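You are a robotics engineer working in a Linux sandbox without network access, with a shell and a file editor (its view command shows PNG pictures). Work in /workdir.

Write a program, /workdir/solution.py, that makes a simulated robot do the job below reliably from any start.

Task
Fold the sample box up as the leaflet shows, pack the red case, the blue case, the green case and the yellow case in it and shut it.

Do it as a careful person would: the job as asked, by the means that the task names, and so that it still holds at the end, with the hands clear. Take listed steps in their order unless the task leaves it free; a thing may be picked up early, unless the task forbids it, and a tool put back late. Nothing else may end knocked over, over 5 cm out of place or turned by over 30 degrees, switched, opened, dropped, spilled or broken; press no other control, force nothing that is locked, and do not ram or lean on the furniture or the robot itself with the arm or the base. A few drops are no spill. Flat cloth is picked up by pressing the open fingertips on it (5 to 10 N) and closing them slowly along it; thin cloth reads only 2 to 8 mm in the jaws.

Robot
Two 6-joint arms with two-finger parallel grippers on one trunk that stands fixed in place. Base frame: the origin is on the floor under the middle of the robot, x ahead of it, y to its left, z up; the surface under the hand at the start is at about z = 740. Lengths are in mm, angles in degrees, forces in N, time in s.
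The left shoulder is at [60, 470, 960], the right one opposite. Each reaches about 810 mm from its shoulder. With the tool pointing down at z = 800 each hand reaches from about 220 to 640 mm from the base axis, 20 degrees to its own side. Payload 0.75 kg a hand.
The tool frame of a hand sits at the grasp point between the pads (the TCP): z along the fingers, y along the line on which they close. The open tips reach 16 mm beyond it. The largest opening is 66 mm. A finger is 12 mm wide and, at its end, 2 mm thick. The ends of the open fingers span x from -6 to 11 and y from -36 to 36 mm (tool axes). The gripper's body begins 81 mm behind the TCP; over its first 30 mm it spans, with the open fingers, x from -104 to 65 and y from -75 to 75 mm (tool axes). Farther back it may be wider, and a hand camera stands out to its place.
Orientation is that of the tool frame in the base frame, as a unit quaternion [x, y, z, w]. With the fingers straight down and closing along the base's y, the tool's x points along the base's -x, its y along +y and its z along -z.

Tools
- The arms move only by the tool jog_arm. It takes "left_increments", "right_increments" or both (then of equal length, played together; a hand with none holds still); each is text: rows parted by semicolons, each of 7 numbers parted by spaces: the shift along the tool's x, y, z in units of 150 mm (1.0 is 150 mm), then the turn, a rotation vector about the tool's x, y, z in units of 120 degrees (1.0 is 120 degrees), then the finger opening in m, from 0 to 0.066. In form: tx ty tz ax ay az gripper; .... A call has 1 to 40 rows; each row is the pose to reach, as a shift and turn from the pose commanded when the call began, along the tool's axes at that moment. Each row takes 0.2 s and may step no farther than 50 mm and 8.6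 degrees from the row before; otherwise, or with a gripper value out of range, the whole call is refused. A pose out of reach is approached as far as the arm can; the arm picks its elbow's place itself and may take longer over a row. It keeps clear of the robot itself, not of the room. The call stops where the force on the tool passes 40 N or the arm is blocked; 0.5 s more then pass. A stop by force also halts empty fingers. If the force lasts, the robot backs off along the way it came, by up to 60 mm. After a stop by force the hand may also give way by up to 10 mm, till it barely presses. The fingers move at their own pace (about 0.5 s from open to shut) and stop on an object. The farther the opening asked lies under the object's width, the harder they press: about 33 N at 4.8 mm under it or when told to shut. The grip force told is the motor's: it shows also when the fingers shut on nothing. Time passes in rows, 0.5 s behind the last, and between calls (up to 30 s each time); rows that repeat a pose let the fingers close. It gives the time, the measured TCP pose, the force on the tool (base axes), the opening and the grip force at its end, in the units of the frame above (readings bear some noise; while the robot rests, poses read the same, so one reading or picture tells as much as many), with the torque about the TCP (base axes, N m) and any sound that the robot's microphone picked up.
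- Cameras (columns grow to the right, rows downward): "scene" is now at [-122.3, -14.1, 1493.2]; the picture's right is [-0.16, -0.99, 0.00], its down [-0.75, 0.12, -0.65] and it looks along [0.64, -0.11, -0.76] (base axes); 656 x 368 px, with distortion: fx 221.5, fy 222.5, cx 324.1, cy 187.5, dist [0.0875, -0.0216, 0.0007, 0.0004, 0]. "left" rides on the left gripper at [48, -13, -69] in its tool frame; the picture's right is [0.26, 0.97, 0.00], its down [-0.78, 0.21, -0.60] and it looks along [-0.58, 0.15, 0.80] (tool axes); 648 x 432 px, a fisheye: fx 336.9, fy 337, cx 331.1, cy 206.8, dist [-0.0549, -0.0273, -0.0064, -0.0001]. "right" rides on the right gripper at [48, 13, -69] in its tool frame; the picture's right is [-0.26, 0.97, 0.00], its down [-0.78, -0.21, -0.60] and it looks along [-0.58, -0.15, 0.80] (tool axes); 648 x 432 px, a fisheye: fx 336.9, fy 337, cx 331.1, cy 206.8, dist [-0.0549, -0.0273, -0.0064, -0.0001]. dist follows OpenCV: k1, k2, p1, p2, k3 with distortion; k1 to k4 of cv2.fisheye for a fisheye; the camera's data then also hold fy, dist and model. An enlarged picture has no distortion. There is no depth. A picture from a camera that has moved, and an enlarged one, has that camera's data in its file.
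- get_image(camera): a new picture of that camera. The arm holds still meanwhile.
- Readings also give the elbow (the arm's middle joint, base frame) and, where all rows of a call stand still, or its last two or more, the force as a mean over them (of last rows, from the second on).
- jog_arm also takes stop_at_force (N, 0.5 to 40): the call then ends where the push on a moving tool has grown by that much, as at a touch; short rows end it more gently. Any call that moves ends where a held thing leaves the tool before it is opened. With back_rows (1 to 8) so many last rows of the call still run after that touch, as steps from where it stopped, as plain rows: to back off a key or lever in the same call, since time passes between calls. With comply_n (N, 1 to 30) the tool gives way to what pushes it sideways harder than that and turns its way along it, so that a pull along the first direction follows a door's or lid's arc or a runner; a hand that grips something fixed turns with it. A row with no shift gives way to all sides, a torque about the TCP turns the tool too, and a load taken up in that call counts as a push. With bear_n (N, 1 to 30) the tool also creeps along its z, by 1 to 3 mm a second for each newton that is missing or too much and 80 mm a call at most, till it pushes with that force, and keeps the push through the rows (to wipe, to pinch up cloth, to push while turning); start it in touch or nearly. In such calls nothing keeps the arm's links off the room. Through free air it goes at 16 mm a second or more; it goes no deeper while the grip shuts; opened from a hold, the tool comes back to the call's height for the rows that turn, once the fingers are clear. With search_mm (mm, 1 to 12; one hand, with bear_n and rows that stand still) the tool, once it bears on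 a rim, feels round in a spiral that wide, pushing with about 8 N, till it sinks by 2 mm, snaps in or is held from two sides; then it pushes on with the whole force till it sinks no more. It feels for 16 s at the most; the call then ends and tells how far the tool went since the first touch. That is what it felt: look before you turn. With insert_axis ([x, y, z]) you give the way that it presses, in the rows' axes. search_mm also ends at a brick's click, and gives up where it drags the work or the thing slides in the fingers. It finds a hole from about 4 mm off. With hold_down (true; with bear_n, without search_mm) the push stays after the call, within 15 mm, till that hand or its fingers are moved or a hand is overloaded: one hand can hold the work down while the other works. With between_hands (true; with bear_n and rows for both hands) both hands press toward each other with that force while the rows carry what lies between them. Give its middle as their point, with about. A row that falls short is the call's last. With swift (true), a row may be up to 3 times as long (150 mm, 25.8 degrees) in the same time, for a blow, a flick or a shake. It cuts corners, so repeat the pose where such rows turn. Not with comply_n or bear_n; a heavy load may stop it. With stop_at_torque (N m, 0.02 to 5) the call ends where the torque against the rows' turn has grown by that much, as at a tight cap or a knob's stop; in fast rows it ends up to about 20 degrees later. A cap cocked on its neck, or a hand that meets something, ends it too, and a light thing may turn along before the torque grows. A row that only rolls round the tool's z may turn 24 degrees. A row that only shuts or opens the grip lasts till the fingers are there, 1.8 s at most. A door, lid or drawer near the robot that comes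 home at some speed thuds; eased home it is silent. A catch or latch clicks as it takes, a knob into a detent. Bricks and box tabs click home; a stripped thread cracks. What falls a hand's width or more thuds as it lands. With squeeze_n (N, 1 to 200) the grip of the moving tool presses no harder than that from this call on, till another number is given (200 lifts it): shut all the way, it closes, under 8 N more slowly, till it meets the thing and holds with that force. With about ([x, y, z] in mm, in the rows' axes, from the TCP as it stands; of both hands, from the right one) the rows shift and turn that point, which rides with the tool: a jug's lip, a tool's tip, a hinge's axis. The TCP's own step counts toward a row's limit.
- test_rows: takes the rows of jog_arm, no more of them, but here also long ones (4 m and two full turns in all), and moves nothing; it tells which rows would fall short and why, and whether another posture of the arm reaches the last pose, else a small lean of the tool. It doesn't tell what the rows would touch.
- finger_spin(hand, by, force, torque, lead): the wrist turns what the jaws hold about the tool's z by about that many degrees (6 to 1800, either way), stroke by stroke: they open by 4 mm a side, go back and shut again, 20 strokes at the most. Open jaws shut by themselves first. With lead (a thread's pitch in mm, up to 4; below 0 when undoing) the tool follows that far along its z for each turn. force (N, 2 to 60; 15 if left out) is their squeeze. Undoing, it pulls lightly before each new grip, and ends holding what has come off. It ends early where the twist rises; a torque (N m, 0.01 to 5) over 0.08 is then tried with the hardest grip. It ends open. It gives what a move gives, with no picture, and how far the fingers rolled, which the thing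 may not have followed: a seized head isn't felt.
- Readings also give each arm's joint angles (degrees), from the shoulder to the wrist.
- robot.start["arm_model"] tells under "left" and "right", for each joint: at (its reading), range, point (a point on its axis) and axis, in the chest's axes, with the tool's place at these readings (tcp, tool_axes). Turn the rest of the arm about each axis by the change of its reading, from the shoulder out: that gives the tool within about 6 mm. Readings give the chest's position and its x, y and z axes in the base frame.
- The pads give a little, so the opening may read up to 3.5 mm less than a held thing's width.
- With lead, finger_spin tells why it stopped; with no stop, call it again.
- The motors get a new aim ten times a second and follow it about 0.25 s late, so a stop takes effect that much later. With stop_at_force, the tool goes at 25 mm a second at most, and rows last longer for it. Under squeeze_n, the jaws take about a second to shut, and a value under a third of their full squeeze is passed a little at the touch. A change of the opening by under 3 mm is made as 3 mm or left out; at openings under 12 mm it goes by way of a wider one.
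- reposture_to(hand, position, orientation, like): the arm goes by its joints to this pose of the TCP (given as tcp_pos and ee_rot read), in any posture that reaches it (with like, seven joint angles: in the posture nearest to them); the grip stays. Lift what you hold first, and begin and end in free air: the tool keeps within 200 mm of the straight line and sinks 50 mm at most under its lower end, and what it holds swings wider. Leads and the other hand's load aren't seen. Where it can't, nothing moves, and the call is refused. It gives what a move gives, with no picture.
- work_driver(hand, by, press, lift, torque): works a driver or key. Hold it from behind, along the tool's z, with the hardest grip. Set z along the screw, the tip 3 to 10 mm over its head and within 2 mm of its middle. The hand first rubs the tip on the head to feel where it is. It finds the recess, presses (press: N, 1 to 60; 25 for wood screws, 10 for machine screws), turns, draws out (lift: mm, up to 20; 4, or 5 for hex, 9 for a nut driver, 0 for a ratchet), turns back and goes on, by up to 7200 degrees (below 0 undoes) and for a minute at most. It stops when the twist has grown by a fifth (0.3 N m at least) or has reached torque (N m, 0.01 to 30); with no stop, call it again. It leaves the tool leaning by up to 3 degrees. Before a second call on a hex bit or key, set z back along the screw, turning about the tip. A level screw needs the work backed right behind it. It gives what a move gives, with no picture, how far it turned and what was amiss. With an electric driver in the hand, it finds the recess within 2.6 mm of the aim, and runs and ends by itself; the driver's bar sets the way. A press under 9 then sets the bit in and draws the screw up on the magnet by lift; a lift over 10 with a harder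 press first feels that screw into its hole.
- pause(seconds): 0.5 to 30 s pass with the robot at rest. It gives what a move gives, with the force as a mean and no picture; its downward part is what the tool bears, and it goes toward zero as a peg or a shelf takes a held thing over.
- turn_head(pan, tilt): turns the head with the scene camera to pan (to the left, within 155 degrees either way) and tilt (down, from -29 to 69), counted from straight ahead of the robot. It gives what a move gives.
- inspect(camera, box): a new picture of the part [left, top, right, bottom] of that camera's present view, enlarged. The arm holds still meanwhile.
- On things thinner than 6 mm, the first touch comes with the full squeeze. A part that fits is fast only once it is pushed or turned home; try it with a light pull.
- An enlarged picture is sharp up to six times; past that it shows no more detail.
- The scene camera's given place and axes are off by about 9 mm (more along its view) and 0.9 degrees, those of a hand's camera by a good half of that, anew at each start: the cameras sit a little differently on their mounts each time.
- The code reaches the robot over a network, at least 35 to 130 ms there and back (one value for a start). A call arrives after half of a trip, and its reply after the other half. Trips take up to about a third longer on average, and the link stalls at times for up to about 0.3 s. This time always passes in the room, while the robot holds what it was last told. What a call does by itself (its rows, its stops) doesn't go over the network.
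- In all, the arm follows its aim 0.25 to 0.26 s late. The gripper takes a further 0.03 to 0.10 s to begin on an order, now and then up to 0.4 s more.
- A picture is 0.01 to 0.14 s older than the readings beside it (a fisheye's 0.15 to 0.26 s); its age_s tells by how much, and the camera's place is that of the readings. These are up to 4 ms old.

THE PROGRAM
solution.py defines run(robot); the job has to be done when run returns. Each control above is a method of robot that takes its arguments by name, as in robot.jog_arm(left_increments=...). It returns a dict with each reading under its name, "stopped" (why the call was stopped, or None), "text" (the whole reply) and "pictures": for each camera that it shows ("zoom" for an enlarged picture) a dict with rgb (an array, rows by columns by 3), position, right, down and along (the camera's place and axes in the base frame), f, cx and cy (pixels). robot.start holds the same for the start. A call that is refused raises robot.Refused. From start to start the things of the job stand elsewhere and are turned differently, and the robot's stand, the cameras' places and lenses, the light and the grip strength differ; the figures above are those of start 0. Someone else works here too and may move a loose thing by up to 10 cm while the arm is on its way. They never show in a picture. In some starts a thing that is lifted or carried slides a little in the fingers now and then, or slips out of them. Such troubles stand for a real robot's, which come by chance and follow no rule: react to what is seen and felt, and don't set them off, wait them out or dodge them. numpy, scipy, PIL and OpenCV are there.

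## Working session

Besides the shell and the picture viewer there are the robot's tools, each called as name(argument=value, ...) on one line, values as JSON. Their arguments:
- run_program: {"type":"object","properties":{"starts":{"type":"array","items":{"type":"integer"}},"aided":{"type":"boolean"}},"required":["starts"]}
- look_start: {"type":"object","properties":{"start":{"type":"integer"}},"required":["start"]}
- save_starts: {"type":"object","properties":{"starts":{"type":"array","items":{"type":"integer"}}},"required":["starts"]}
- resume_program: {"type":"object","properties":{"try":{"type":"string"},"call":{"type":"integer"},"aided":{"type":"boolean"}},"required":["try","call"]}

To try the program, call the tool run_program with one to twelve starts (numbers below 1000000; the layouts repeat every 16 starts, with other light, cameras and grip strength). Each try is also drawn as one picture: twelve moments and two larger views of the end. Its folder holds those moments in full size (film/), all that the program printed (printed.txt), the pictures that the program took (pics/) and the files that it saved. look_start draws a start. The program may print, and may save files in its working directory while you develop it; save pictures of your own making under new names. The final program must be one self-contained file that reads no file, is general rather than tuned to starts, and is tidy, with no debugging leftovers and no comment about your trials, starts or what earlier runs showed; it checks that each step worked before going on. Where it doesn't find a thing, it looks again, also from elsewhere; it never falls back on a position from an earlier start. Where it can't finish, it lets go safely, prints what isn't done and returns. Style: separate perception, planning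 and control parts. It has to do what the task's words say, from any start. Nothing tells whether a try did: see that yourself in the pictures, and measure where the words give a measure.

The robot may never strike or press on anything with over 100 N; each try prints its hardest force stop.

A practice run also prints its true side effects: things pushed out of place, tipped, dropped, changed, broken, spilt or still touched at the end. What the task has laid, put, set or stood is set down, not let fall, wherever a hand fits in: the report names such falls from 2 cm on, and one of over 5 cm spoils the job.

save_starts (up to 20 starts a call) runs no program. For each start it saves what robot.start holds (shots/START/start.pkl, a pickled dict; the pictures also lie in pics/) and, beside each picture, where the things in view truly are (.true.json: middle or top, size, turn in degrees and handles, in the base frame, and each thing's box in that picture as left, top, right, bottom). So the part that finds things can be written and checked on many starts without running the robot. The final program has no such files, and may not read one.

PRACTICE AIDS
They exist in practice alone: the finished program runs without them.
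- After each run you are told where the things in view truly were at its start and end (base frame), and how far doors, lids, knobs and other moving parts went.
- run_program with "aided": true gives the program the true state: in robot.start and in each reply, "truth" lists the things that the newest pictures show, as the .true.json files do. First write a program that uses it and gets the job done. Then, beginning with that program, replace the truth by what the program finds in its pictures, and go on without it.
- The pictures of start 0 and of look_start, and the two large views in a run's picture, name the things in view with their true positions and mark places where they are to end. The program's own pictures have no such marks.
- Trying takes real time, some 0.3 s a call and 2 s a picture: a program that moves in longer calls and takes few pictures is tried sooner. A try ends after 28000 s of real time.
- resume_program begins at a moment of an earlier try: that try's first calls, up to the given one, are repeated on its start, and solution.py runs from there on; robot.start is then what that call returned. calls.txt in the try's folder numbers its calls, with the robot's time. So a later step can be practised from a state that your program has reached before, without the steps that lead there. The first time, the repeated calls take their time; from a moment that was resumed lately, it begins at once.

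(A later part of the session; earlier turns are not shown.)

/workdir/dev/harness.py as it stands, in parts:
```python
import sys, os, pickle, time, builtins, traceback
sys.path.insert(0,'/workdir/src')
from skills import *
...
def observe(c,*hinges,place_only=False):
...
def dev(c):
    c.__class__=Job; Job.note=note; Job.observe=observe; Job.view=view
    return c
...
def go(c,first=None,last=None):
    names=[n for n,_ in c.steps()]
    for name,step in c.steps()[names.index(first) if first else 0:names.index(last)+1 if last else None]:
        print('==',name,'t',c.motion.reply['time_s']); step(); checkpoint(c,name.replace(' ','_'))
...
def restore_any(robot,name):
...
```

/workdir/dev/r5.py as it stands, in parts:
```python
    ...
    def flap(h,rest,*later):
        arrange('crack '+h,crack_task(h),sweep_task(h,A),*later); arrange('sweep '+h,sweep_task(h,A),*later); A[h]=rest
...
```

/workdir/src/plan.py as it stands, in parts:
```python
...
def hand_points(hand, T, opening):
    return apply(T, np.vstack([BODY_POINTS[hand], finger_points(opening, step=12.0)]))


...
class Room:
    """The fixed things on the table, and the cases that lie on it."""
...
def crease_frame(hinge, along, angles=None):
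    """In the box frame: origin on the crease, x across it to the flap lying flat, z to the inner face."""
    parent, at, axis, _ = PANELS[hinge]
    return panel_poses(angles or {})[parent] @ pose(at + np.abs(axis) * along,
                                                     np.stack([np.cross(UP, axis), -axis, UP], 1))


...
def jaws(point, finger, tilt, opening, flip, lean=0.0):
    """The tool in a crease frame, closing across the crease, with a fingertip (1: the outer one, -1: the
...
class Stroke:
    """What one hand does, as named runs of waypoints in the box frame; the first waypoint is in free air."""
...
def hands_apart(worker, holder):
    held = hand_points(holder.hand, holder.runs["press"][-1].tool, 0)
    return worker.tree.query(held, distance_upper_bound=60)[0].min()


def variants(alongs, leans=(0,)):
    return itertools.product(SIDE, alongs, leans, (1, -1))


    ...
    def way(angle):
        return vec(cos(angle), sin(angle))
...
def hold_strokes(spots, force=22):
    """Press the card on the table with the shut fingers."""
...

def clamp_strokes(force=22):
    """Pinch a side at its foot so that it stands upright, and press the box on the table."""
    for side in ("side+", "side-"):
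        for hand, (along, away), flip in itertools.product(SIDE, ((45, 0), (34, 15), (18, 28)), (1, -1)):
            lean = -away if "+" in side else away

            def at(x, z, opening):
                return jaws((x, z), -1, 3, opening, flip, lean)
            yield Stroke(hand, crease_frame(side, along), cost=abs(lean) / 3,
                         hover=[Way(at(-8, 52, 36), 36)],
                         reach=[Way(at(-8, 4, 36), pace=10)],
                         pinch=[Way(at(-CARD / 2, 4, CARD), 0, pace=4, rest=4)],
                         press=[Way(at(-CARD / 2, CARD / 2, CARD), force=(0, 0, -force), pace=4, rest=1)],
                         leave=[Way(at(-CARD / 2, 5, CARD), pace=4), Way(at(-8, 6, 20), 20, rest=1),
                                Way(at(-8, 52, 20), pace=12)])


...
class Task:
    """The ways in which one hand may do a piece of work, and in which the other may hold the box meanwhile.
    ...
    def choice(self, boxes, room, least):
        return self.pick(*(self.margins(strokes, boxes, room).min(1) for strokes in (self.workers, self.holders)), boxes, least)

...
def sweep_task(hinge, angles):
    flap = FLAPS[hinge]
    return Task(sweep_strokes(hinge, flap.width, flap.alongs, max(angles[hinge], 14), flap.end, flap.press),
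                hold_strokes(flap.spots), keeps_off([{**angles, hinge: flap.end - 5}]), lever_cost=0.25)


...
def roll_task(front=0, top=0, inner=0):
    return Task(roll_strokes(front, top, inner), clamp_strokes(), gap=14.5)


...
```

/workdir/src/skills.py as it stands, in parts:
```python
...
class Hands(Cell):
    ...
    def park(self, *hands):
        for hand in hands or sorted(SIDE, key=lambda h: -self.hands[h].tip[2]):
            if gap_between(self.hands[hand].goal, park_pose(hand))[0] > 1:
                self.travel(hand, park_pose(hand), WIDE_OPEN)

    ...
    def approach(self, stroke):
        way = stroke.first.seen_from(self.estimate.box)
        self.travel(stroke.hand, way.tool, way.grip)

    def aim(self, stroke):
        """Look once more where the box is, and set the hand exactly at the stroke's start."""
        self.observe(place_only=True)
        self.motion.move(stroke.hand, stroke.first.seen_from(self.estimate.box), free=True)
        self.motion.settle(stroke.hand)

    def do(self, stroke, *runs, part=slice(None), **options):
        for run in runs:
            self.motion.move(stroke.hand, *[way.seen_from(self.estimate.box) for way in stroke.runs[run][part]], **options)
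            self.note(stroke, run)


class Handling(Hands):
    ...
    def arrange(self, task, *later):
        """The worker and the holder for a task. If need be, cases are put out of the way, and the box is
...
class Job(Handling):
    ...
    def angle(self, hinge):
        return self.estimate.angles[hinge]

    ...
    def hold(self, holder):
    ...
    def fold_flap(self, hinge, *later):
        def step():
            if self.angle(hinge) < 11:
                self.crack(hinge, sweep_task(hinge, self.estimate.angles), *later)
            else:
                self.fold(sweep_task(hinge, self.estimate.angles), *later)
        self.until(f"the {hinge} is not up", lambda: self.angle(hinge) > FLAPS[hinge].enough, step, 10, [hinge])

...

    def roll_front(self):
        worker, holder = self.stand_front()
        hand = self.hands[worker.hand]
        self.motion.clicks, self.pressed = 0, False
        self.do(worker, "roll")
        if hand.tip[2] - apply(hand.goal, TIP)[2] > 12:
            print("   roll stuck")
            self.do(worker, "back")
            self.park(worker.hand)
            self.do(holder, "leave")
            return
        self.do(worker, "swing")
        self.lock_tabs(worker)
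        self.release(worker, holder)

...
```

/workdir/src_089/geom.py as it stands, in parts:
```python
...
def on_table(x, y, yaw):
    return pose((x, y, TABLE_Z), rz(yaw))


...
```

```bash
cd /workdir; sed -n '/== side-/,/== back ear+/p' runs/098_start4/out.txt | cut -c1-170 | grep -v leave; for s in 4 5 9 11; do grep -E "^sync.*side" runs/098_start$s/out.txt | cut -c1-160 | tail -4; done
```

```text
== side- t 220.8
   r press tip [ -3.4 -32.9   1.6] off [-3.4 -2.9 -1.2] F [-0.9 -0.8  9.7] w 0.2 0.1  
aim  150 [324. -94.  -2.] err [ 0.6 -0.2 -2.2]  
   l press tip [ -2.1 190.7   3.6] off [-2.1  0.7  0.8] F [ 0.3  0.7 15.4] w 0.0 22.2  
   slid to [417.8 -97.1  -0.2] for [417.5 -95. ] -1.12 2 hands
sync 169 [402. -94.  -1.] err [-1.3  1.  -1.2]  
   r press tip [19.   3.  -1.7] off [ 2.5  3.  -1.8] F [ 2.1  2.2 24.7] w 56.4 8.5  
   r tilt tip [11.7  1.9 17.1] off [1.8 1.9 1.3] F [ 5.9  4.5 28.4] w 51.3 6.8  
sync 189 [404. -93.  -0.] err [-1.   0.1 -1.6]  side-:22/21
aim  193 [404. -94.  -0.] err [-1.  -0.3 -1.6]  
   r press tip [ -0.3 -46.8   3.2] off [-0.3 -1.8  0.4] F [-1.2 -0.8 19.9] w 0.0 0.1  
aim  202 [405. -95.  -2.] err [-0.6 -1.1 -2.8]  
   l fold tip [-42.3   7.9  16.7] off [18.9  7.9 -1.9] F [ 7.9 -2.3  2.6] w 66.0 0.4  
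   l press tip [-48.    0.2   6.7] off [ 13.3   0.2 -11.9] F [6.7 1.8 2.1] w 66.0 0.2  
sync 219 [410. -95.  -4.] err [-0.4 -0.1 -1.4]  side-:47/46
   r press tip [ -1.6 -48.3   2.5] off [-1.6 -3.3 -0.3] F [ 0.6 -2.  19.3] w 0.0 0.0  
aim  232 [410. -95.  -5.] err [-0.4 -0.9 -2.5]  
   l fold tip [-42.1   8.7  13.5] off [19.2  8.7 -5.1] F [10.2 -3.5  4. ] w 66.0 0.1  
   l press tip [-42.5   5.6   7.6] off [ 18.8   5.6 -11. ] F [6.7 2.1 3.9] w 66.0 0.6  
sync 251 [413. -95.  -7.] err [ 0.8 -0.9 -2.2]  side-:49/50
aim  255 [412. -95.  -7.] err [ 0.3 -0.9 -2.5]  
   r press tip [ -1.4 -46.9   2.1] off [-1.4 -1.9 -0.7] F [-1.6 -1.  18.7] w 0.0 0.1  
aim  263 [412. -96.  -8.] err [-0.1 -1.3 -2.8]  
   l fold tip [-46.    8.6  17.3] off [15.3  8.6 -1.3] F [ 9.  -4.   7.9] w 66.0 0.0  
   l press tip [-47.6   8.4  16.4] off [13.7  8.4 -2.2] F [ 7.6  1.5 11.5] w 66.0 0.4  
sync 284 [413. -96.  -8.] err [-0.3 -0.3 -1.8]  side-:70/70
aim  288 [414. -96.  -8.] err [ 0.5 -0.3 -2. ]  
   r press tip [ -2.  -48.2   2.3] off [-2.  -3.2 -0.5] F [-1.3 -1.7 21.2] w 0.0 0.1  
aim  293 [414. -96.  -8.] err [ 0.6 -0.7 -2.4]  
   l fold tip [-58.8  -0.3  22.5] off [ 2.4 -0.3  3.9] F [ 9.4 -8.2 12.9] w 66.0 0.4  
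   l press tip [-60.7  -0.7  20.9] off [ 0.6 -0.7  2.3] F [ 6.7 -3.  15.6] w 66.0 0.4  
sync 311 [413. -96.  -8.] err [-0.8 -0.7 -1.8]  fe-:0/-12 side-:86/86 be-:0/-12
CHECKPOINT side- call 311
== back ear+ t 548.9
sync 251 [413. -95.  -7.] err [ 0.8 -0.9 -2.2]  side-:49/50
sync 284 [413. -96.  -8.] err [-0.3 -0.3 -1.8]  side-:70/70
sync 311 [413. -96.  -8.] err [-0.8 -0.7 -1.8]  fe-:0/-12 side-:86/86 be-:0/-12
sync 525 [343. -19.  -3.] err [ 1.8 -0.7 -2. ]  front:-1/-0 top:10/7 inner:2/4 fe+:81/81 side+:81/80 fe-:82/82 side-:80/81
sync 132 [ 392. -154.   14.] err [-0.8  0.1 -0.2]  side-:20/20
sync 163 [ 403. -148.   18.] err [-0.1  0.3  0.3]  side-:79/79
sync 192 [ 404. -148.   18.] err [-0.6  0.7 -0.6]  fe-:0/-10 side-:86/87 be-:0/-10
sync 365 [349. -70.  12.] err [-0.5 -1.1  0.3]  inner:4/6 top:8/6 front:-0/-0 fe-:82/82 fe+:82/81 side-:84/84 side+:78/78
sync 267 [380. -46.   1.] err [ 0.6 -0.   0.2]  side-:6/7
sync 286 [380. -45.   1.] err [-0.4 -0.3  0.5]  side-:24/24
sync 318 [384. -45.   2.] err [ 0.3 -0.3  0.5]  side-:83/84
sync 468 [357. -26.   2.] err [ 1.6 -2.1  0.6]  fe-:82/82 side-:80/80 front:-0/-0 top:11/9 inner:1/1 side+:76/76 fe+:83/82
sync 119 [338. -41.   7.] err [ 0.4 -0.7 -0.8]  be+:0/-10 side+:84/85 fe+:0/-10
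sync 185 [386. -33.   4.] err [-0.6  0.  -0.5]  side-:19/19
sync 219 [388. -32.   4.] err [ 0.6 -0.6 -0.3]  side-:82/84
sync 379 [355. -25.   4.] err [ 0.3 -0.8 -0.3]  inner:8/0 top:1/10 side+:79/79 front:2/-0 fe-:82/82 fe+:81/80 side-:79/79
```

```bash
cd /workdir; cat > dev/g1.py <<'E'
import sys; sys.path.insert(0,'/workdir/src')
from skills import *
np.set_printoptions(precision=1, suppress=True, linewidth=170)
T=roll_task()
box=on_table(360,-30,3)
for w in T.workers:
  if w.hand!='right': continue
  for h in T.holders:
    if h.hand!='left': continue
    held=hand_points(h.hand,h.runs['press'][-1].tool,0)
    d={n:min(cKDTree(hand_points(w.hand,way.tool,20)).query(held)[0].min() for way in run) for n,run in w.runs.items()}
    if min(v for k,v in d.items() if k!='rock')>12: print(T.workers.index(w),T.holders.index(h),round(hands_apart(w,h),1),{k:round(v) for k,v in d.items()})
E
python dev/g1.py | head -30
```

```text
6 3 5.5 {'hover': 199, 'stand': 104, 'crease': 65, 'back': 104, 'roll': 22, 'swing': 12, 'pinch': 28, 'again': 27, 'drag': 27, 'rock': 5, 'leave': 28}
6 4 8.5 {'hover': 178, 'stand': 84, 'crease': 26, 'back': 65, 'roll': 25, 'swing': 16, 'pinch': 26, 'again': 26, 'drag': 26, 'rock': 9, 'leave': 24}
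6 5 10.5 {'hover': 203, 'stand': 111, 'crease': 70, 'back': 108, 'roll': 29, 'swing': 19, 'pinch': 35, 'again': 34, 'drag': 34, 'rock': 11, 'leave': 34}
6 16 10.1 {'hover': 196, 'stand': 93, 'crease': 48, 'back': 89, 'roll': 20, 'swing': 18, 'pinch': 20, 'again': 20, 'drag': 20, 'rock': 10, 'leave': 21}
7 5 10.1 {'hover': 203, 'stand': 111, 'crease': 68, 'back': 106, 'roll': 28, 'swing': 18, 'pinch': 34, 'again': 33, 'drag': 33, 'rock': 10, 'leave': 34}
7 14 5.5 {'hover': 187, 'stand': 86, 'crease': 42, 'back': 83, 'roll': 22, 'swing': 12, 'pinch': 23, 'again': 22, 'drag': 22, 'rock': 5, 'leave': 23}
7 16 10.5 {'hover': 197, 'stand': 94, 'crease': 50, 'back': 91, 'roll': 23, 'swing': 19, 'pinch': 23, 'again': 23, 'drag': 23, 'rock': 11, 'leave': 24}
7 17 8.5 {'hover': 178, 'stand': 84, 'crease': 26, 'back': 65, 'roll': 18, 'swing': 16, 'pinch': 20, 'again': 21, 'drag': 20, 'rock': 9, 'leave': 15}
8 3 6.1 {'hover': 201, 'stand': 105, 'crease': 70, 'back': 105, 'roll': 23, 'swing': 13, 'pinch': 29, 'again': 29, 'drag': 29, 'rock': 6, 'leave': 29}
8 4 9.2 {'hover': 188, 'stand': 94, 'crease': 52, 'back': 83, 'roll': 28, 'swing': 16, 'pinch': 35, 'again': 33, 'drag': 33, 'rock': 9, 'leave': 34}
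8 5 11.0 {'hover': 205, 'stand': 112, 'crease': 83, 'back': 110, 'roll': 31, 'swing': 19, 'pinch': 38, 'again': 36, 'drag': 36, 'rock': 11, 'leave': 37}
9 3 3.5 {'hover': 201, 'stand': 105, 'crease': 70, 'back': 105, 'roll': 23, 'swing': 13, 'pinch': 29, 'again': 28, 'drag': 28, 'rock': 3, 'leave': 29}
9 5 9.7 {'hover': 205, 'stand': 112, 'crease': 83, 'back': 110, 'roll': 32, 'swing': 19, 'pinch': 38, 'again': 36, 'drag': 36, 'rock': 10, 'leave': 37}
10 5 10.4 {'hover': 198, 'stand': 108, 'crease': 48, 'back': 95, 'roll': 23, 'swing': 18, 'pinch': 25, 'again': 24, 'drag': 24, 'rock': 10, 'leave': 24}
10 14 3.5 {'hover': 188, 'stand': 88, 'crease': 61, 'back': 87, 'roll': 23, 'swing': 13, 'pinch': 29, 'again': 28, 'drag': 28, 'rock': 3, 'leave': 29}
10 16 9.7 {'hover': 198, 'stand': 96, 'crease': 67, 'back': 95, 'roll': 32, 'swing': 19, 'pinch': 38, 'again': 36, 'drag': 36, 'rock': 10, 'leave': 37}
11 5 9.4 {'hover': 196, 'stand': 104, 'crease': 46, 'back': 93, 'roll': 20, 'swing': 18, 'pinch': 22, 'again': 21, 'drag': 21, 'rock': 9, 'leave': 21}
11 14 6.1 {'hover': 188, 'stand': 88, 'crease': 63, 'back': 89, 'roll': 23, 'swing': 13, 'pinch': 29, 'again': 29, 'drag': 29, 'rock': 6, 'leave': 29}
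11 16 11.0 {'hover': 198, 'stand': 96, 'crease': 69, 'back': 97, 'roll': 31, 'swing': 19, 'pinch': 38, 'again': 36, 'drag': 36, 'rock': 11, 'leave': 37}
11 17 9.2 {'hover': 188, 'stand': 94, 'crease': 46, 'back': 83, 'roll': 25, 'swing': 16, 'pinch': 27, 'again': 27, 'drag': 27, 'rock': 9, 'leave': 26}
```

```bash
cd /workdir; for r in 098_start4 098_start5 098_start9 098_start11 090_start2 090_start7 090_start4 090_start5; do echo $r; sed -n '/== side+/,/== back ear+/p' runs/$r/out.txt | grep -A2 " fold tip" | cut -c1-150 | grep -v "leave\|--"; done
```

```text
098_start4
   r fold tip [-56.4  -2.2  20.9] off [ 4.9 -2.2  3.6] F [ 2.8 -1.  10.5] w 66.0 0.6  
   r press tip [-58.3  -2.1  18.7] off [ 3.  -2.1  1.5] F [ 5.6  0.2 11.3] w 66.0 0.3  
   l fold tip [-42.3   7.9  16.7] off [18.9  7.9 -1.9] F [ 7.9 -2.3  2.6] w 66.0 0.4  
   l press tip [-48.    0.2   6.7] off [ 13.3   0.2 -11.9] F [6.7 1.8 2.1] w 66.0 0.2  
   l fold tip [-42.1   8.7  13.5] off [19.2  8.7 -5.1] F [10.2 -3.5  4. ] w 66.0 0.1  
   l press tip [-42.5   5.6   7.6] off [ 18.8   5.6 -11. ] F [6.7 2.1 3.9] w 66.0 0.6  
   l fold tip [-46.    8.6  17.3] off [15.3  8.6 -1.3] F [ 9.  -4.   7.9] w 66.0 0.0  
   l press tip [-47.6   8.4  16.4] off [13.7  8.4 -2.2] F [ 7.6  1.5 11.5] w 66.0 0.4  
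   l fold tip [-58.8  -0.3  22.5] off [ 2.4 -0.3  3.9] F [ 9.4 -8.2 12.9] w 66.0 0.4  
   l press tip [-60.7  -0.7  20.9] off [ 0.6 -0.7  2.3] F [ 6.7 -3.  15.6] w 66.0 0.4  
098_start5
   r fold tip [-59.2  -1.1  20.3] off [ 2.1 -1.1  3.1] F [ 2.4 -1.8  6.2] w 66.0 0.0  
   r press tip [-62.8  -1.2  17.5] off [-1.6 -1.2  0.2] F [ 5.1 -1.8  8.5] w 66.0 0.5  
   r fold tip [-61.4  -0.5  16.7] off [-0.2 -0.5 -0.6] F [5.  0.8 7.2] w 66.0 0.0  
   r press tip [-63.3  -0.7  15.4] off [-2.1 -0.7 -1.9] F [5.1 0.4 6.7] w 66.0 0.1  
   r fold tip [-59.9   0.   21. ] off [1.3 0.  3.7] F [10.   2.5 15.9] w 66.0 0.8  
   r press tip [-61.2   0.   19.6] off [0.1 0.  2.3] F [ 8.7  0.7 13.8] w 66.0 0.4  
098_start9
   r fold tip [-52.   -2.8  19.7] off [ 9.2 -2.8  2.4] F [ 5.4 -0.2  6. ] w 65.9 0.0  
   r press tip [-58.9  -2.8  15.4] off [ 2.4 -2.8 -1.9] F [7.2 2.8 7.3] w 65.9 0.3  
   r fold tip [-60.4  -2.   21.2] off [ 0.9 -2.   3.9] F [ 5.8  3.6 10.5] w 65.9 1.7  
   r press tip [-61.4  -2.1  20.1] off [-0.1 -2.1  2.8] F [ 6.7  1.8 10.2] w 65.9 1.0  
098_start11
   r fold tip [-56.7   0.5  21.3] off [4.6 0.5 4.1] F [2.9 0.2 9.3] w 66.0 0.5  
   r press tip [-59.    0.3  18.5] off [2.2 0.3 1.3] F [ 6.1  1.2 11.6] w 66.0 0.4  
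   r fold tip [-57.8  -3.2  20.1] off [ 3.4 -3.2  2.8] F [ 6.5  4.8 13.8] w 66.0 0.6  
   r press tip [-58.9  -3.   18.8] off [ 2.4 -3.   1.6] F [ 7.2  1.3 10.9] w 66.0 0.0  
090_start2
   l fold tip [-58.1  -2.9  25.4] off [-0.3 -2.9  2.1] F [2.1 0.8 6.4] w 66.0 0.0  
   l press tip [-59.7  -2.7  24. ] off [-1.8 -2.7  0.7] F [ 4.8 -1.6  5.3] w 66.0 0.4  
   r fold tip [-56.8  -0.9  24.2] off [ 1.  -0.9  0.9] F [6.7 1.  6.6] w 66.0 1.5  
   r press tip [-57.7  -0.8  23.7] off [ 0.2 -0.8  0.4] F [ 6.9 -0.5  4.8] w 66.0 1.2  
090_start7
   r fold tip [-57.    1.2  25.1] off [0.8 1.2 3.2] F [3.5 1.2 3.9] w 65.9 0.8  
   r press tip [-60.2   1.   22.7] off [-2.3  1.   0.7] F [3.2 0.9 6.7] w 65.9 0.8  
   r fold tip [-56.5  -0.4  23.9] off [ 1.4 -0.4  0.7] F [6.2 4.6 9.5] w 65.9 0.5  
   r press tip [-57.5  -0.5  23.2] off [ 0.3 -0.5 -0. ] F [7.2 2.4 5.8] w 65.9 0.8  
090_start4
   r fold tip [-58.2  -0.4  24.4] off [-0.4 -0.4  2.5] F [ 1.5 -0.9  7.4] w 66.0 0.2  
   r press tip [-59.7  -0.8  22.7] off [-1.8 -0.8  0.8] F [5.4 0.  4.9] w 66.0 0.5  
   l fold tip [-54.8   1.6  23.2] off [ 3.1  1.6 -0. ] F [ 4.6 -2.7  5.1] w 66.0 0.6  
   l press tip [-55.6   1.6  22.8] off [ 2.2  1.6 -0.4] F [ 7.8 -0.5  3.8] w 66.0 0.1  
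090_start5
   r fold tip [-54.9  -2.7  27.1] off [ 2.9 -2.7  5.2] F [ 5.1 -1.9  4. ] w 66.0 0.3  
   r press tip [-61.3  -2.   21. ] off [-3.4 -2.  -0.9] F [ 2.6 -1.1  6.5] w 66.0 0.0  
   r fold tip [-58.2   0.6  24. ] off [-0.3  0.6  0.8] F [4.2 0.3 8. ] w 66.0 1.8  
   r press tip [-59.6   0.7  22.9] off [-1.7  0.7 -0.3] F [7.3 0.1 8.9] w 66.0 1.5  
```

```bash
cd /workdir; python - <<'E'
p='src/plan.py'; s=open(p).read()
s=s.replace('''def clamp_strokes(force=22):
    """Pinch a side at its foot so that it stands upright, and press the box on the table."""
    for side in ("side+", "side-"):''','''def clamp_strokes(sides, force=22):
    """Pinch a side at its foot so that it stands upright, and press the box on the table."""
    for side in sides:''')
s=s.replace('clamp_strokes(), gap=14.5)','clamp_strokes(("side+", "side-")), gap=8)')
s=s.replace('hold_strokes(flap.spots), keeps_off','hold_strokes(flap.spots, 28), keeps_off')
open(p,'w').write(s)
p='src/skills.py'; s=open(p).read()
s=s.replace('''    def roll_front(self):
        worker''','''    def square_side(self, side):
        """A side that leans out lifts its ear into the way of the inner wall."""
        stroke, _ = self.arrange(Task(clamp_strokes([side], 8)), roll_task())
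        self.hold(stroke)
        self.do(stroke, "leave")
        self.park()
        self.observe(side)

    def roll_front(self):
        for side in ("side+", "side-"):
            if self.angle(side) < 83:
                self.square_side(side)
        worker''')
s=s.replace('step, 10, [hinge])','step, 14, [hinge])')
open(p,'w').write(s)
E
python - <<'E'
import sys; sys.path.insert(0,'/workdir/src')
from skills import *
T=roll_task(); room=Room(np.full((200,400),500.),{})
for xy in ((360,-30,3),(340,-20,-3),(350,-70,12)):
    c=T.choice(on_table(*xy)[None],room,4); print(c and (T.workers.index(c[0]),T.holders.index(c[1])), Task(clamp_strokes(['side-'],8)).choice(on_table(*xy)[None],room,4),Task(clamp_strokes(['side+'],8)).choice(on_table(*xy)[None],room,4))
E
grep CHECK runs/098_start*/out.txt | grep "front_ear-"
cat > solution.py <<'E'
import sys; sys.path.insert(0,'/workdir/dev')
from harness import *
@guarded
def run(robot):
    c=dev(restore_any(robot,'front_ear-')); go(c,'front')
E
```

```text
(7, 5) (<plan.Stroke object at 0x7fb48eade7d0>, None) (<plan.Stroke object at 0x7fb48eadf650>, None)
(7, 5) None (<plan.Stroke object at 0x7fb48eadec50>, None)
(7, 5) None (<plan.Stroke object at 0x7fb48eade5d0>, None)
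runs/098_start11/out.txt:CHECKPOINT front_ear- call 362
runs/098_start4/out.txt:CHECKPOINT front_ear- call 505
runs/098_start5/out.txt:CHECKPOINT front_ear- call 347
runs/098_start9/out.txt:CHECKPOINT front_ear- call 448
```

```bash
cd /workdir; python - <<'E'
p='src/plan.py'; s=open(p).read()
s=s.replace('''def clamp_strokes(sides, force=22):
    """Pinch a side at its foot so that it stands upright, and press the box on the table."""
    for side in sides:''','''def square_strokes(side):
    """Pinch a side so that it stands upright."""
    for hand, along, lean, flip in variants((0, 30), (0, 15, -15)):
        def at(z, opening):
            return jaws((0, z), 0, 4, opening, flip, lean)
        yield Stroke(hand, crease_frame(side, along), cost=abs(lean), hover=[Way(at(54, 36), 36)],
                     pinch=[Way(at(14, 36), pace=10), Way(at(14, 0), 0, rest=4)],
                     leave=[Way(at(14, 26), 26, rest=2), Way(at(54, 26), pace=12)])


def clamp_strokes(force=22):
    """Pinch a side at its foot so that it stands upright, and press the box on the table."""
    for side in ("side+", "side-"):''')
s=s.replace('clamp_strokes(("side+", "side-")), gap=8)','clamp_strokes(), gap=8)')
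open(p,'w').write(s)
p='src/skills.py'; s=open(p).read()
s=s.replace('''Task(clamp_strokes([side], 8)), roll_task())
        self.hold(stroke)
        self.do(stroke, "leave")''','''Task(square_strokes(side)), roll_task())
        self.approach(stroke)
        self.aim(stroke)
        self.do(stroke, "pinch", "leave", squeeze_n=200)''')
open(p,'w').write(s)
E
python - <<'E'
import sys; sys.path.insert(0,'/workdir/src')
from skills import *
T=roll_task(); room=Room(np.full((200,400),500.),{})
for xy in ((360,-30,3),(340,-20,-3),(350,-70,12),(330,-20,0)):
    print([Task(square_strokes(s)).choice(on_table(*xy)[None],room,4) is not None for s in ('side+','side-')])
E
```

```text
[True, True]
[True, True]
[True, True]
[True, True]
```

resume_program(try="098_start4", call=505, aided=true)

```text
start 4: the program ran to its end; ended at 1780 s after 527 calls; force stops 2, the hardest at 42 N; side effects: none; picture: runs/099_start4/film.png
truly, at the start (base frame, mm): sample box middle [324.0, -94.0, 741.0], turned 1.0 degrees; red case middle [441.0, -327.0, 749.0], turned -116.0 degrees; sample box inside top [324.0, -93.0, 743.0], turned 1.0 degrees; blue case middle [300.0, -313.0, 749.0], turned -54.0 degrees; green case middle [313.0, 262.0, 749.0], turned 141.0 degrees; yellow case middle [575.0, 270.0, 749.0], turned 176.0 degrees; sample box front wall middle [327.0, -194.0, 741.0], turned to -0.0 degrees (shut 90.0, open 0.0); sample box wall top middle [328.0, -219.0, 741.0], turned to -0.0 degrees (shut 90.0, open 0.0); sample box inner wall middle [328.0, -245.0, 741.0], turned to 0.0 degrees (shut 90.0, open 0.0); sample box right front ear middle [441.0, -193.0, 741.0], turned to -0.0 degrees (shut 90.0, open 0.0); sample box lid middle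 [319.0, 99.0, 741.0], turned to 0.0 degrees (shut 90.0, open 0.0); sample box right side middle [438.0, -91.0, 741.0], turned to 0.0 degrees (shut 90.0, open 0.0); sample box lid flap middle [317.0, 188.0, 741.0], turned to 0.0 degrees (shut 90.0, open 0.0); sample box right lid wing middle [423.0, 104.0, 741.0], turned to 0.0 degrees (shut 90.0, open 0.0); sample box left front ear middle [213.0, -199.0, 741.0], turned to -0.0 degrees (shut 90.0, open 0.0); sample box back wall middle [322.0, 5.0, 741.0], turned to -0.0 degrees (shut 90.0, open 0.0)
truly, at the end (base frame, mm): sample box middle [379.0, -8.0, 741.0], turned -20.0 degrees; red case middle [432.0, -48.0, 752.0], turned -104.0 degrees; sample box inside top [380.0, -6.0, 743.0], turned -20.0 degrees; blue case middle [335.0, -17.0, 752.0], turned -110.0 degrees; green case middle [414.0, 7.0, 752.0], turned 156.0 degrees; yellow case middle [345.0, 33.0, 752.0], turned 156.0 degrees; sample box left lid wing middle [350.0, 212.0, 742.0], turned to 0.7 degrees (shut 90.0, open 0.0); sample box lid flap middle [478.0, 257.0, 742.0], turned to 0.6 degrees (shut 90.0, open 0.0); sample box lid middle [447.0, 173.0, 741.0], turned to 0.0 degrees (shut 90.0, open 0.0); sample box wall top middle [353.0, -77.0, 787.0], turned to 89.6 degrees (shut 90.0, open 0.0); sample box left back ear middle [342.0, 82.0, 764.0], turned to 95.1 degrees (shut 90.0, open 0.0); sample box front wall middle [352.0, -80.0, 764.0], turned to 89.3 degrees (shut 90.0, open 0.0); sample box back wall middle [414.0, 85.0, 741.0], turned to -0.0 degrees (shut 90.0, open 0.0); notebook middle [666.0, 540.0, 774.0], turned -95.0 degrees
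truly, parts that move: sample box front wall turns from 90 (shut) to 0 (open) degrees: -0 at the start, -0.3 to 90.5 on the way, 89.3 at the end; sample box wall top turns from 90 (shut) to 0 (open) degrees: -0 at the start, -0 to 97.1 on the way, 89.6 at the end; sample box inner wall turns from 90 (shut) to 0 (open) degrees: 0 at the start, 0 to 111.3 on the way, 89.5 at the end; sample box right front ear turns from 90 (shut) to 0 (open) degrees: -0 at the start, -27 to 138.2 on the way, 89.6 at the end; sample box lid turns from 90 (shut) to 0 (open) degrees: 0 at the start, -0.1 to 0.2 on the way, 0 at the end; sample box right side turns from 90 (shut) to 0 (open) degrees: 0 at the start, 0 to 145.8 on the way, 91 at the end; sample box lid flap turns from 90 (shut) to 0 (open) degrees: 0 at the start, 0 to 0.6 on the way, 0.6 at the end; sample box right lid wing turns from 90 (shut) to 0 (open) degrees: 0 at the start, 0 to 1.2 on the way, 1.2 at the end
```

```bash
cd /workdir; cat runs/099_start4/out.txt | cut -c1-190 | grep -v "leave\|CHECK" | head -150
```

```text
restored [(np.float64(2.6200000000001933), '098_start4/cp_front_ear-.pkl'), (np.float64(53.18000000000008), '089_start9/cp_front_ear-.pkl')]
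== front t 883.4
   r press tip [21.8 -1.9 -1.3] off [ 1.6 -1.9 -1.3] F [ 0.7 -2.2 27.3] w 55.9 8.0  
   r tilt tip [14.9 -2.  16.9] off [ 1.3 -2.   1.1] F [ 5.9 -5.1 29.1] w 52.7 5.5  
sync 522 [342. -19.  -2.] err [ 2.4  0.  -1.4]  inner:3/0 top:8/10 front:-1/-0 fe-:82/82 fe+:81/81 side-:81/81 side+:80/80
   grip blue right 40.0 [ 1.4  1.4 -0.1]
   put 40.0 [-1.4  0.4 -0.3] [-0.7  0.4  7.7]
sync 543 [342. -19.  -2.] err [ 2.4  0.  -1.6]  inner:13/0 top:0/10
aim  546 [342. -19.  -3.] err [ 2.4 -0.4 -1.7]  
   l reach tip [12.1  0.2  8.6] off [2.2 0.2 1.2] F [-3.9  2.7  2.6] w 35.5 0.3  
   l pinch tip [-2.1 -1.5 11.3] off [-1.9 -1.5  4.8] F [ 2.2 -2.2 -0.3] w 2.4 14.3  
   l press tip [-3.3 -0.7  6.9] off [-3.1 -0.7  3. ] F [-0.8 -0.7 19.4] w 2.6 14.4  
aim  557 [328. -16.  -6.] err [ 2.7 -0.8 -2.4]  side+:81/92
   r stand tip [ 0.  0. 55.] off [-0.3  0.  -0.4] F [ 2.9 -0.6  1.4] w 35.9 0.0  
   r crease tip [-8.9 -1.3 42. ] off [-2.1 -1.3  4.9] F [ 3.8 -2.1 18.5] w 23.3 1.8  
   r back tip [41.7 -1.4 54.5] off [-0.2 -1.4 -0.8] F [-2.2  1.4 -1.3] w 40.1 0.0  
sync 576 [317.  -8.  -9.] err [ 1.   1.2 -1. ]  inner:5/5 top:51/52 front:48/48 fe-:84/84 fe+:81/83 side-:87/87 side+:86/86
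aim  579 [318.  -8.  -9.] err [ 1.4  1.2 -1.6]  
   l reach tip [11.6  0.4  8.9] off [1.7 0.4 1.6] F [-1.8  2.4  1.8] w 36.0 0.1  
   l pinch tip [ 1.2 -1.5 10.5] off [ 1.3 -1.5  4. ] F [ 2.4 -1.6 -0.4] w 2.6 17.0  
   l press tip [-0.4 -1.1  7.1] off [-0.2 -1.1  3.2] F [-0.2 -1.3 18.7] w 2.6 13.5  
aim  590 [308.  -2. -14.] err [ 2.1  0.4 -2.7]  fe+:81/89 side+:86/92
   r stand tip [-11.1  -1.5  45.2] off [-0.6 -1.5 -1.4] F [ 2.5 -0.9  1.7] w 47.9 0.1  
   ( stopped in row 30 (right hand): the held thing left the tool; the commanded pose is now the measured one )
   r roll tip [-12.2  -0.5  15.4] off [-2.  -0.5  1.6] F [3.7 0.1 4.9] w 27.9 2.2  
   r swing tip [-7.4 -0.1 15.5] off [-2.6 -0.1  1.2] F [-3.2  0.1 -0.6] w 17.7 20.4  
   r pinch tip [-4.1 -0.6 16.4] off [ 0.1 -0.6  0.4] F [-2.1  0.6 -0.8] w 8.2 27.8  
   r drag tip [-4.   0.   6.9] off [ 0.2  0.  -5.1] F [-5.7 -0.3 10.8] w 9.0 9.9 click, click 
sync 614 [297.   6. -15.] err [ 1.1  0.4 -0.7]  inner:102/98 top:76/81 front:87/89 fe-:89/90 fe+:85/90 side-:89/89 side+:92/92
   r press tip [ -4.3 -72.1  47. ] off [-4.3  0.  -0.9] F [ 0.5  0.5 26.4] w 20.2 0.1  
sync 633 [297.   5. -15.] err [ 2.  1. -1.]  inner:93/89 top:85/90 front:87/89 fe-:89/90 fe+:85/90 side-:90/89 side+:92/92
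== red t 1101.7
   grip red right 40.0 [ 0.4 -0.9 -0.9]
   put 40.0 [-1.3 -1.8 -1.2] [ 0.9 -1.8  6.9]
sync 650 [297.   5. -15.] err [ 2.  1. -1.]  
sync 654 [297.   5. -15.] err [ 2.  1. -1.]  
== blue t 1125.5
   grip blue right 40.0 [ 0.  -1.3 -0.8]
   put 40.0 [-2.  -1.3  0.6] [1.2 0.  8.9]
sync 676 [297.   5. -15.] err [ 2.  1. -1.]  
sync 680 [297.   5. -15.] err [ 2.  1. -1.]  
== green t 1154.8
   grip green left 40.0 [-0.1 -1.   0.6]
   put 40.0 [-1.1  0.9  1.7] [-1.4  2.  12.9]
sync 702 [297.   5. -15.] err [ 1.  1. -1.]  
sync 706 [297.   5. -15.] err [ 1.  1. -1.]  
== yellow t 1193.2
   grip yellow left 40.0 [-1.2  1.3 -2.9]
   put 40.0 [-0.7  3.1 -3.2] [-1.   1.7  6.6]
sync 728 [295.   5. -15.] err [ 1.6  0.  -1. ]  
sync 732 [295.   5. -15.] err [ 1.6  0.  -1. ]  
== wing- t 1232.5
aim  735 [296.   5. -14.] err [ 3.1  0.  -0.4]  
   r press tip [ -0.  -31.3   2.6] off [-0.  -1.3 -0.2] F [ 0.6 -1.4 12.2] w 0.0 21.0  
aim  740 [300.   5. -15.] err [ 7.3 -0.3 -1.1]  
   l press tip [ -2.7 191.1   1.6] off [-2.7  1.1 -1.2] F [-0.9  1.3 12.5] w 0.0 21.7  
   slid to [378.1  14.9  -1.3] for [380.  10.] 0.21 2 hands
sync 757 [347.  11.  -9.] err [ 1.5  0.6 -1.6]  
aim  761 [347.  11. -10.] err [ 1.9  0.2 -2.4]  
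   l press tip [15.8 -1.9 -2.2] off [ 6.8 -1.9 -2.2] F [ 0.3 -1.  28. ] w 53.2 0.6  
   l tilt tip [ 1.2  5.8 11.7] off [-1.2  5.8 -4.1] F [-1.1  4.2 15.8] w 25.2 0.1  
sync 778 [350.  13. -11.] err [ 2.9  1.4 -2. ]  wing-:4/1
aim  782 [350.  13. -11.] err [ 2.9  1.4 -2.3]  
   l press tip [16.4 -1.4 -1.7] off [ 7.5 -1.4 -1.7] F [ 3.9 -3.3 35.1] w 52.9 0.0  
   STOP stopped in row 1 (left hand): the force on the tool passed its limit at 42 N (the readings are from after the stop); the commanded pose is now the measured one
sync 801 [350.  13. -10.] err [ 3.7 -0.6 -1.7]  wing-:3/1 fe-:95/90
aim  805 [349.  13. -11.] err [ 3.3 -0.6 -1.8]  
   l press tip [15.6 -2.9 -1.2] off [ 6.7 -2.9 -1.2] F [ 2.9 -4.8 32.4] w 53.2 1.8  
   l tilt tip [ 0.6  4.7 13. ] off [-1.7  4.7 -2.8] F [-0.8  3.1 18.3] w 26.4 0.0  
sync 821 [353.  11. -12.] err [ 2.5 -0.1 -1.8]  wing-:3/1
aim  825 [353.  11. -12.] err [ 2.5 -0.1 -1.9]  
   l press tip [15.4 -1.8 -0.7] off [ 6.5 -1.8 -0.7] F [ 1.7 -3.3 38.5] w 53.4 1.1  
   l tilt tip [ 1.3  5.7 12.3] off [-1.   5.7 -3.5] F [-1.7  4.8 16.7] w 24.8 0.0  
sync 838 [358.  10. -13.] err [ 2.5  0.4 -2. ]  wing-:2/1
aim  841 [358.  10. -13.] err [ 2.5  0.4 -2.3]  
   STOP stopped in row 13 (left hand): the force on the tool passed its limit at 42 N (the readings are from after the stop); the commanded pose is now the measured one
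sync 860 [358.  10. -13.] err [ 2.5 -0.6 -2.3]  wing-:4/1
aim  863 [358.  10. -13.] err [ 2.5 -0.6 -2.3]  
   l press tip [16.7 -1.3 -0.9] off [ 7.8 -1.3 -0.9] F [ 4.2 -3.8 34.6] w 53.9 2.8  
   l tilt tip [ 0.8  6.3 12.7] off [-1.6  6.3 -3.1] F [-2.   3.  20.4] w 25.7 0.0  
sync 878 [361.   8. -14.] err [ 2.5 -0.1 -2.2]  wing-:2/1
aim  881 [361.   8. -14.] err [ 2.5 -0.5 -2.2]  
   l press tip [16.2 -1.  -0.6] off [ 7.2 -1.  -0.7] F [ 3.4 -3.  35.1] w 53.6 1.6  
   l tilt tip [ 0.8  6.4 13. ] off [-1.5  6.4 -2.8] F [-1.7  3.1 19.1] w 26.4 0.1  
sync 895 [365.   7. -15.] err [ 2.6 -1.  -2. ]  wing-:2/1
aim  898 [365.   7. -15.] err [ 2.6 -1.  -2.1]  
   l press tip [15.7 -0.7 -0.5] off [ 6.8 -0.7 -0.5] F [ 4.5 -0.9 31.3] w 54.4 3.1  
   l tilt tip [ 0.9  5.9 13.4] off [-1.4  5.9 -2.4] F [-2.2  4.4 19.2] w 28.2 0.0  
sync 915 [368.   7. -16.] err [ 2.6  0.  -1.7]  wing-:2/1
aim  918 [368.   6. -16.] err [ 2.6 -0.4 -1.9]  
   l press tip [14.9 -2.1 -0.4] off [ 5.9 -2.1 -0.4] F [ 5.6 -4.4 34.3] w 53.4 0.4  
   l tilt tip [-0.4  4.7 13.2] off [-2.7  4.7 -2.6] F [-2.3  3.2 19. ] w 27.7 0.0  
sync 935 [371.   5. -16.] err [ 3.   0.1 -1.5]  wing-:1/1
aim  938 [371.   5. -16.] err [ 3.   0.1 -1.6]  
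   l press tip [15.5 -2.9 -0.5] off [ 6.5 -2.9 -0.6] F [ 1.5 -2.6 28.4] w 53.2 0.4  
   l tilt tip [ 0.3  3.8 12.9] off [-2.   3.8 -2.9] F [-1.3  2.9 18.3] w 26.2 0.0  
sync 955 [374.   1. -17.] err [ 2.2 -0.3 -1.1]  inner:85/90 wing-:0/1
aim  958 [375.   1. -18.] err [ 2.6 -0.3 -1.7]  
   l press tip [16.   0.1 -0.5] off [ 7.   0.1 -0.5] F [ 6.8 -3.2 37.1] w 54.4 2.4  
   l tilt tip [-0.3  6.7 13.4] off [-2.6  6.7 -2.4] F [-1.2  3.  19.9] w 28.2 0.0  
sync 975 [378.   0. -18.] err [ 1.6 -0.1 -0.7]  wing-:-0/1
   l press tip [14.9 -1.4 -0.2] off [ 6.  -1.4 -0.2] F [ 4.1 -3.4 36.5] w 53.6 0.7  
   l tilt tip [ 0.   5.2 13.4] off [-2.3  5.2 -2.4] F [-2.5  2.9 18.4] w 27.9 0.0  
sync 995 [380.  -1. -19.] err [ 2.1  0.  -2.1]  wing-:-1/0
aim  998 [381.  -1. -19.] err [ 2.5  0.  -2.4]  
   l press tip [13.6 -0.2 -0.4] off [ 4.6 -0.2 -0.4] F [ 2.3 -1.1 37.2] w 53.9 2.7  
   l tilt tip [-2.   5.8 12.7] off [-4.3  5.8 -3.1] F [-2.7  1.9 20. ] w 25.8 0.1  
sync 1013 [384.  -4. -19.] err [ 1.7 -1.  -1.7]  wing-:-1/1
aim  1016 [384.  -4. -20.] err [ 2.1 -1.  -2.3]  
   l press tip [13.8 -2.4 -0.3] off [ 4.9 -2.4 -0.4] F [ 1.7 -3.  36.4] w 53.4 0.8  
   l tilt tip [-0.2  3.5 12.9] off [-2.5  3.5 -2.9] F [-1.   3.4 19.6] w 27.2 0.1  
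sync 1032 [387.  -7. -20.] err [ 2.1 -0.2 -1.4]  wing-:0/1
Traceback (most recent call last):
  File "/workdir/dev/harness.py", line 51, in run
    try: f(robot)
         ~^^^^^^^
  File "solution.py", line 5, in run
    c=dev(restore_any(robot,'front_ear-')); go(c,'front')
                                            ~~^^^^^^^^^^^
  File "/workdir/dev/harness.py", line 122, in go
    print('==',name,'t',c.motion.reply['time_s']); step(); checkpoint(c,name.replace(' ','_'))
                                                   ~~~~^^
  File "/workdir/src/skills.py", line 528, in <lambda>
    + [(hinge, lambda k=k, hinge=hinge: self.fold_flap(hinge, *lid[k + 1:])) for k, hinge in enumerate(("wing-", "wing+", "flap"))]
                                        ~~~~~~~~~~~~~~^^^^^^^^^^^^^^^^^^^^^
  File "/workdir/src/skills.py", line 356, in fold_flap
    self.until(f"the {hinge} is not up", lambda: self.angle(hinge) > FLAPS[hinge].enough, step, 14, [hinge])
    ~~~~~~~~~~^^^^^^^^^^^^^^^^^^^^^^^^^^^^^^^^^^^^^^^^^^^^^^^^^^^^^^^^^^^^^^^^^^^^^^^^^^^^^^^^^^^^^^^^^^^^^^
  File "/workdir/src/skills.py", line 310, in until
    raise Failed(what)
geom.Failed: the wing- is not up
```

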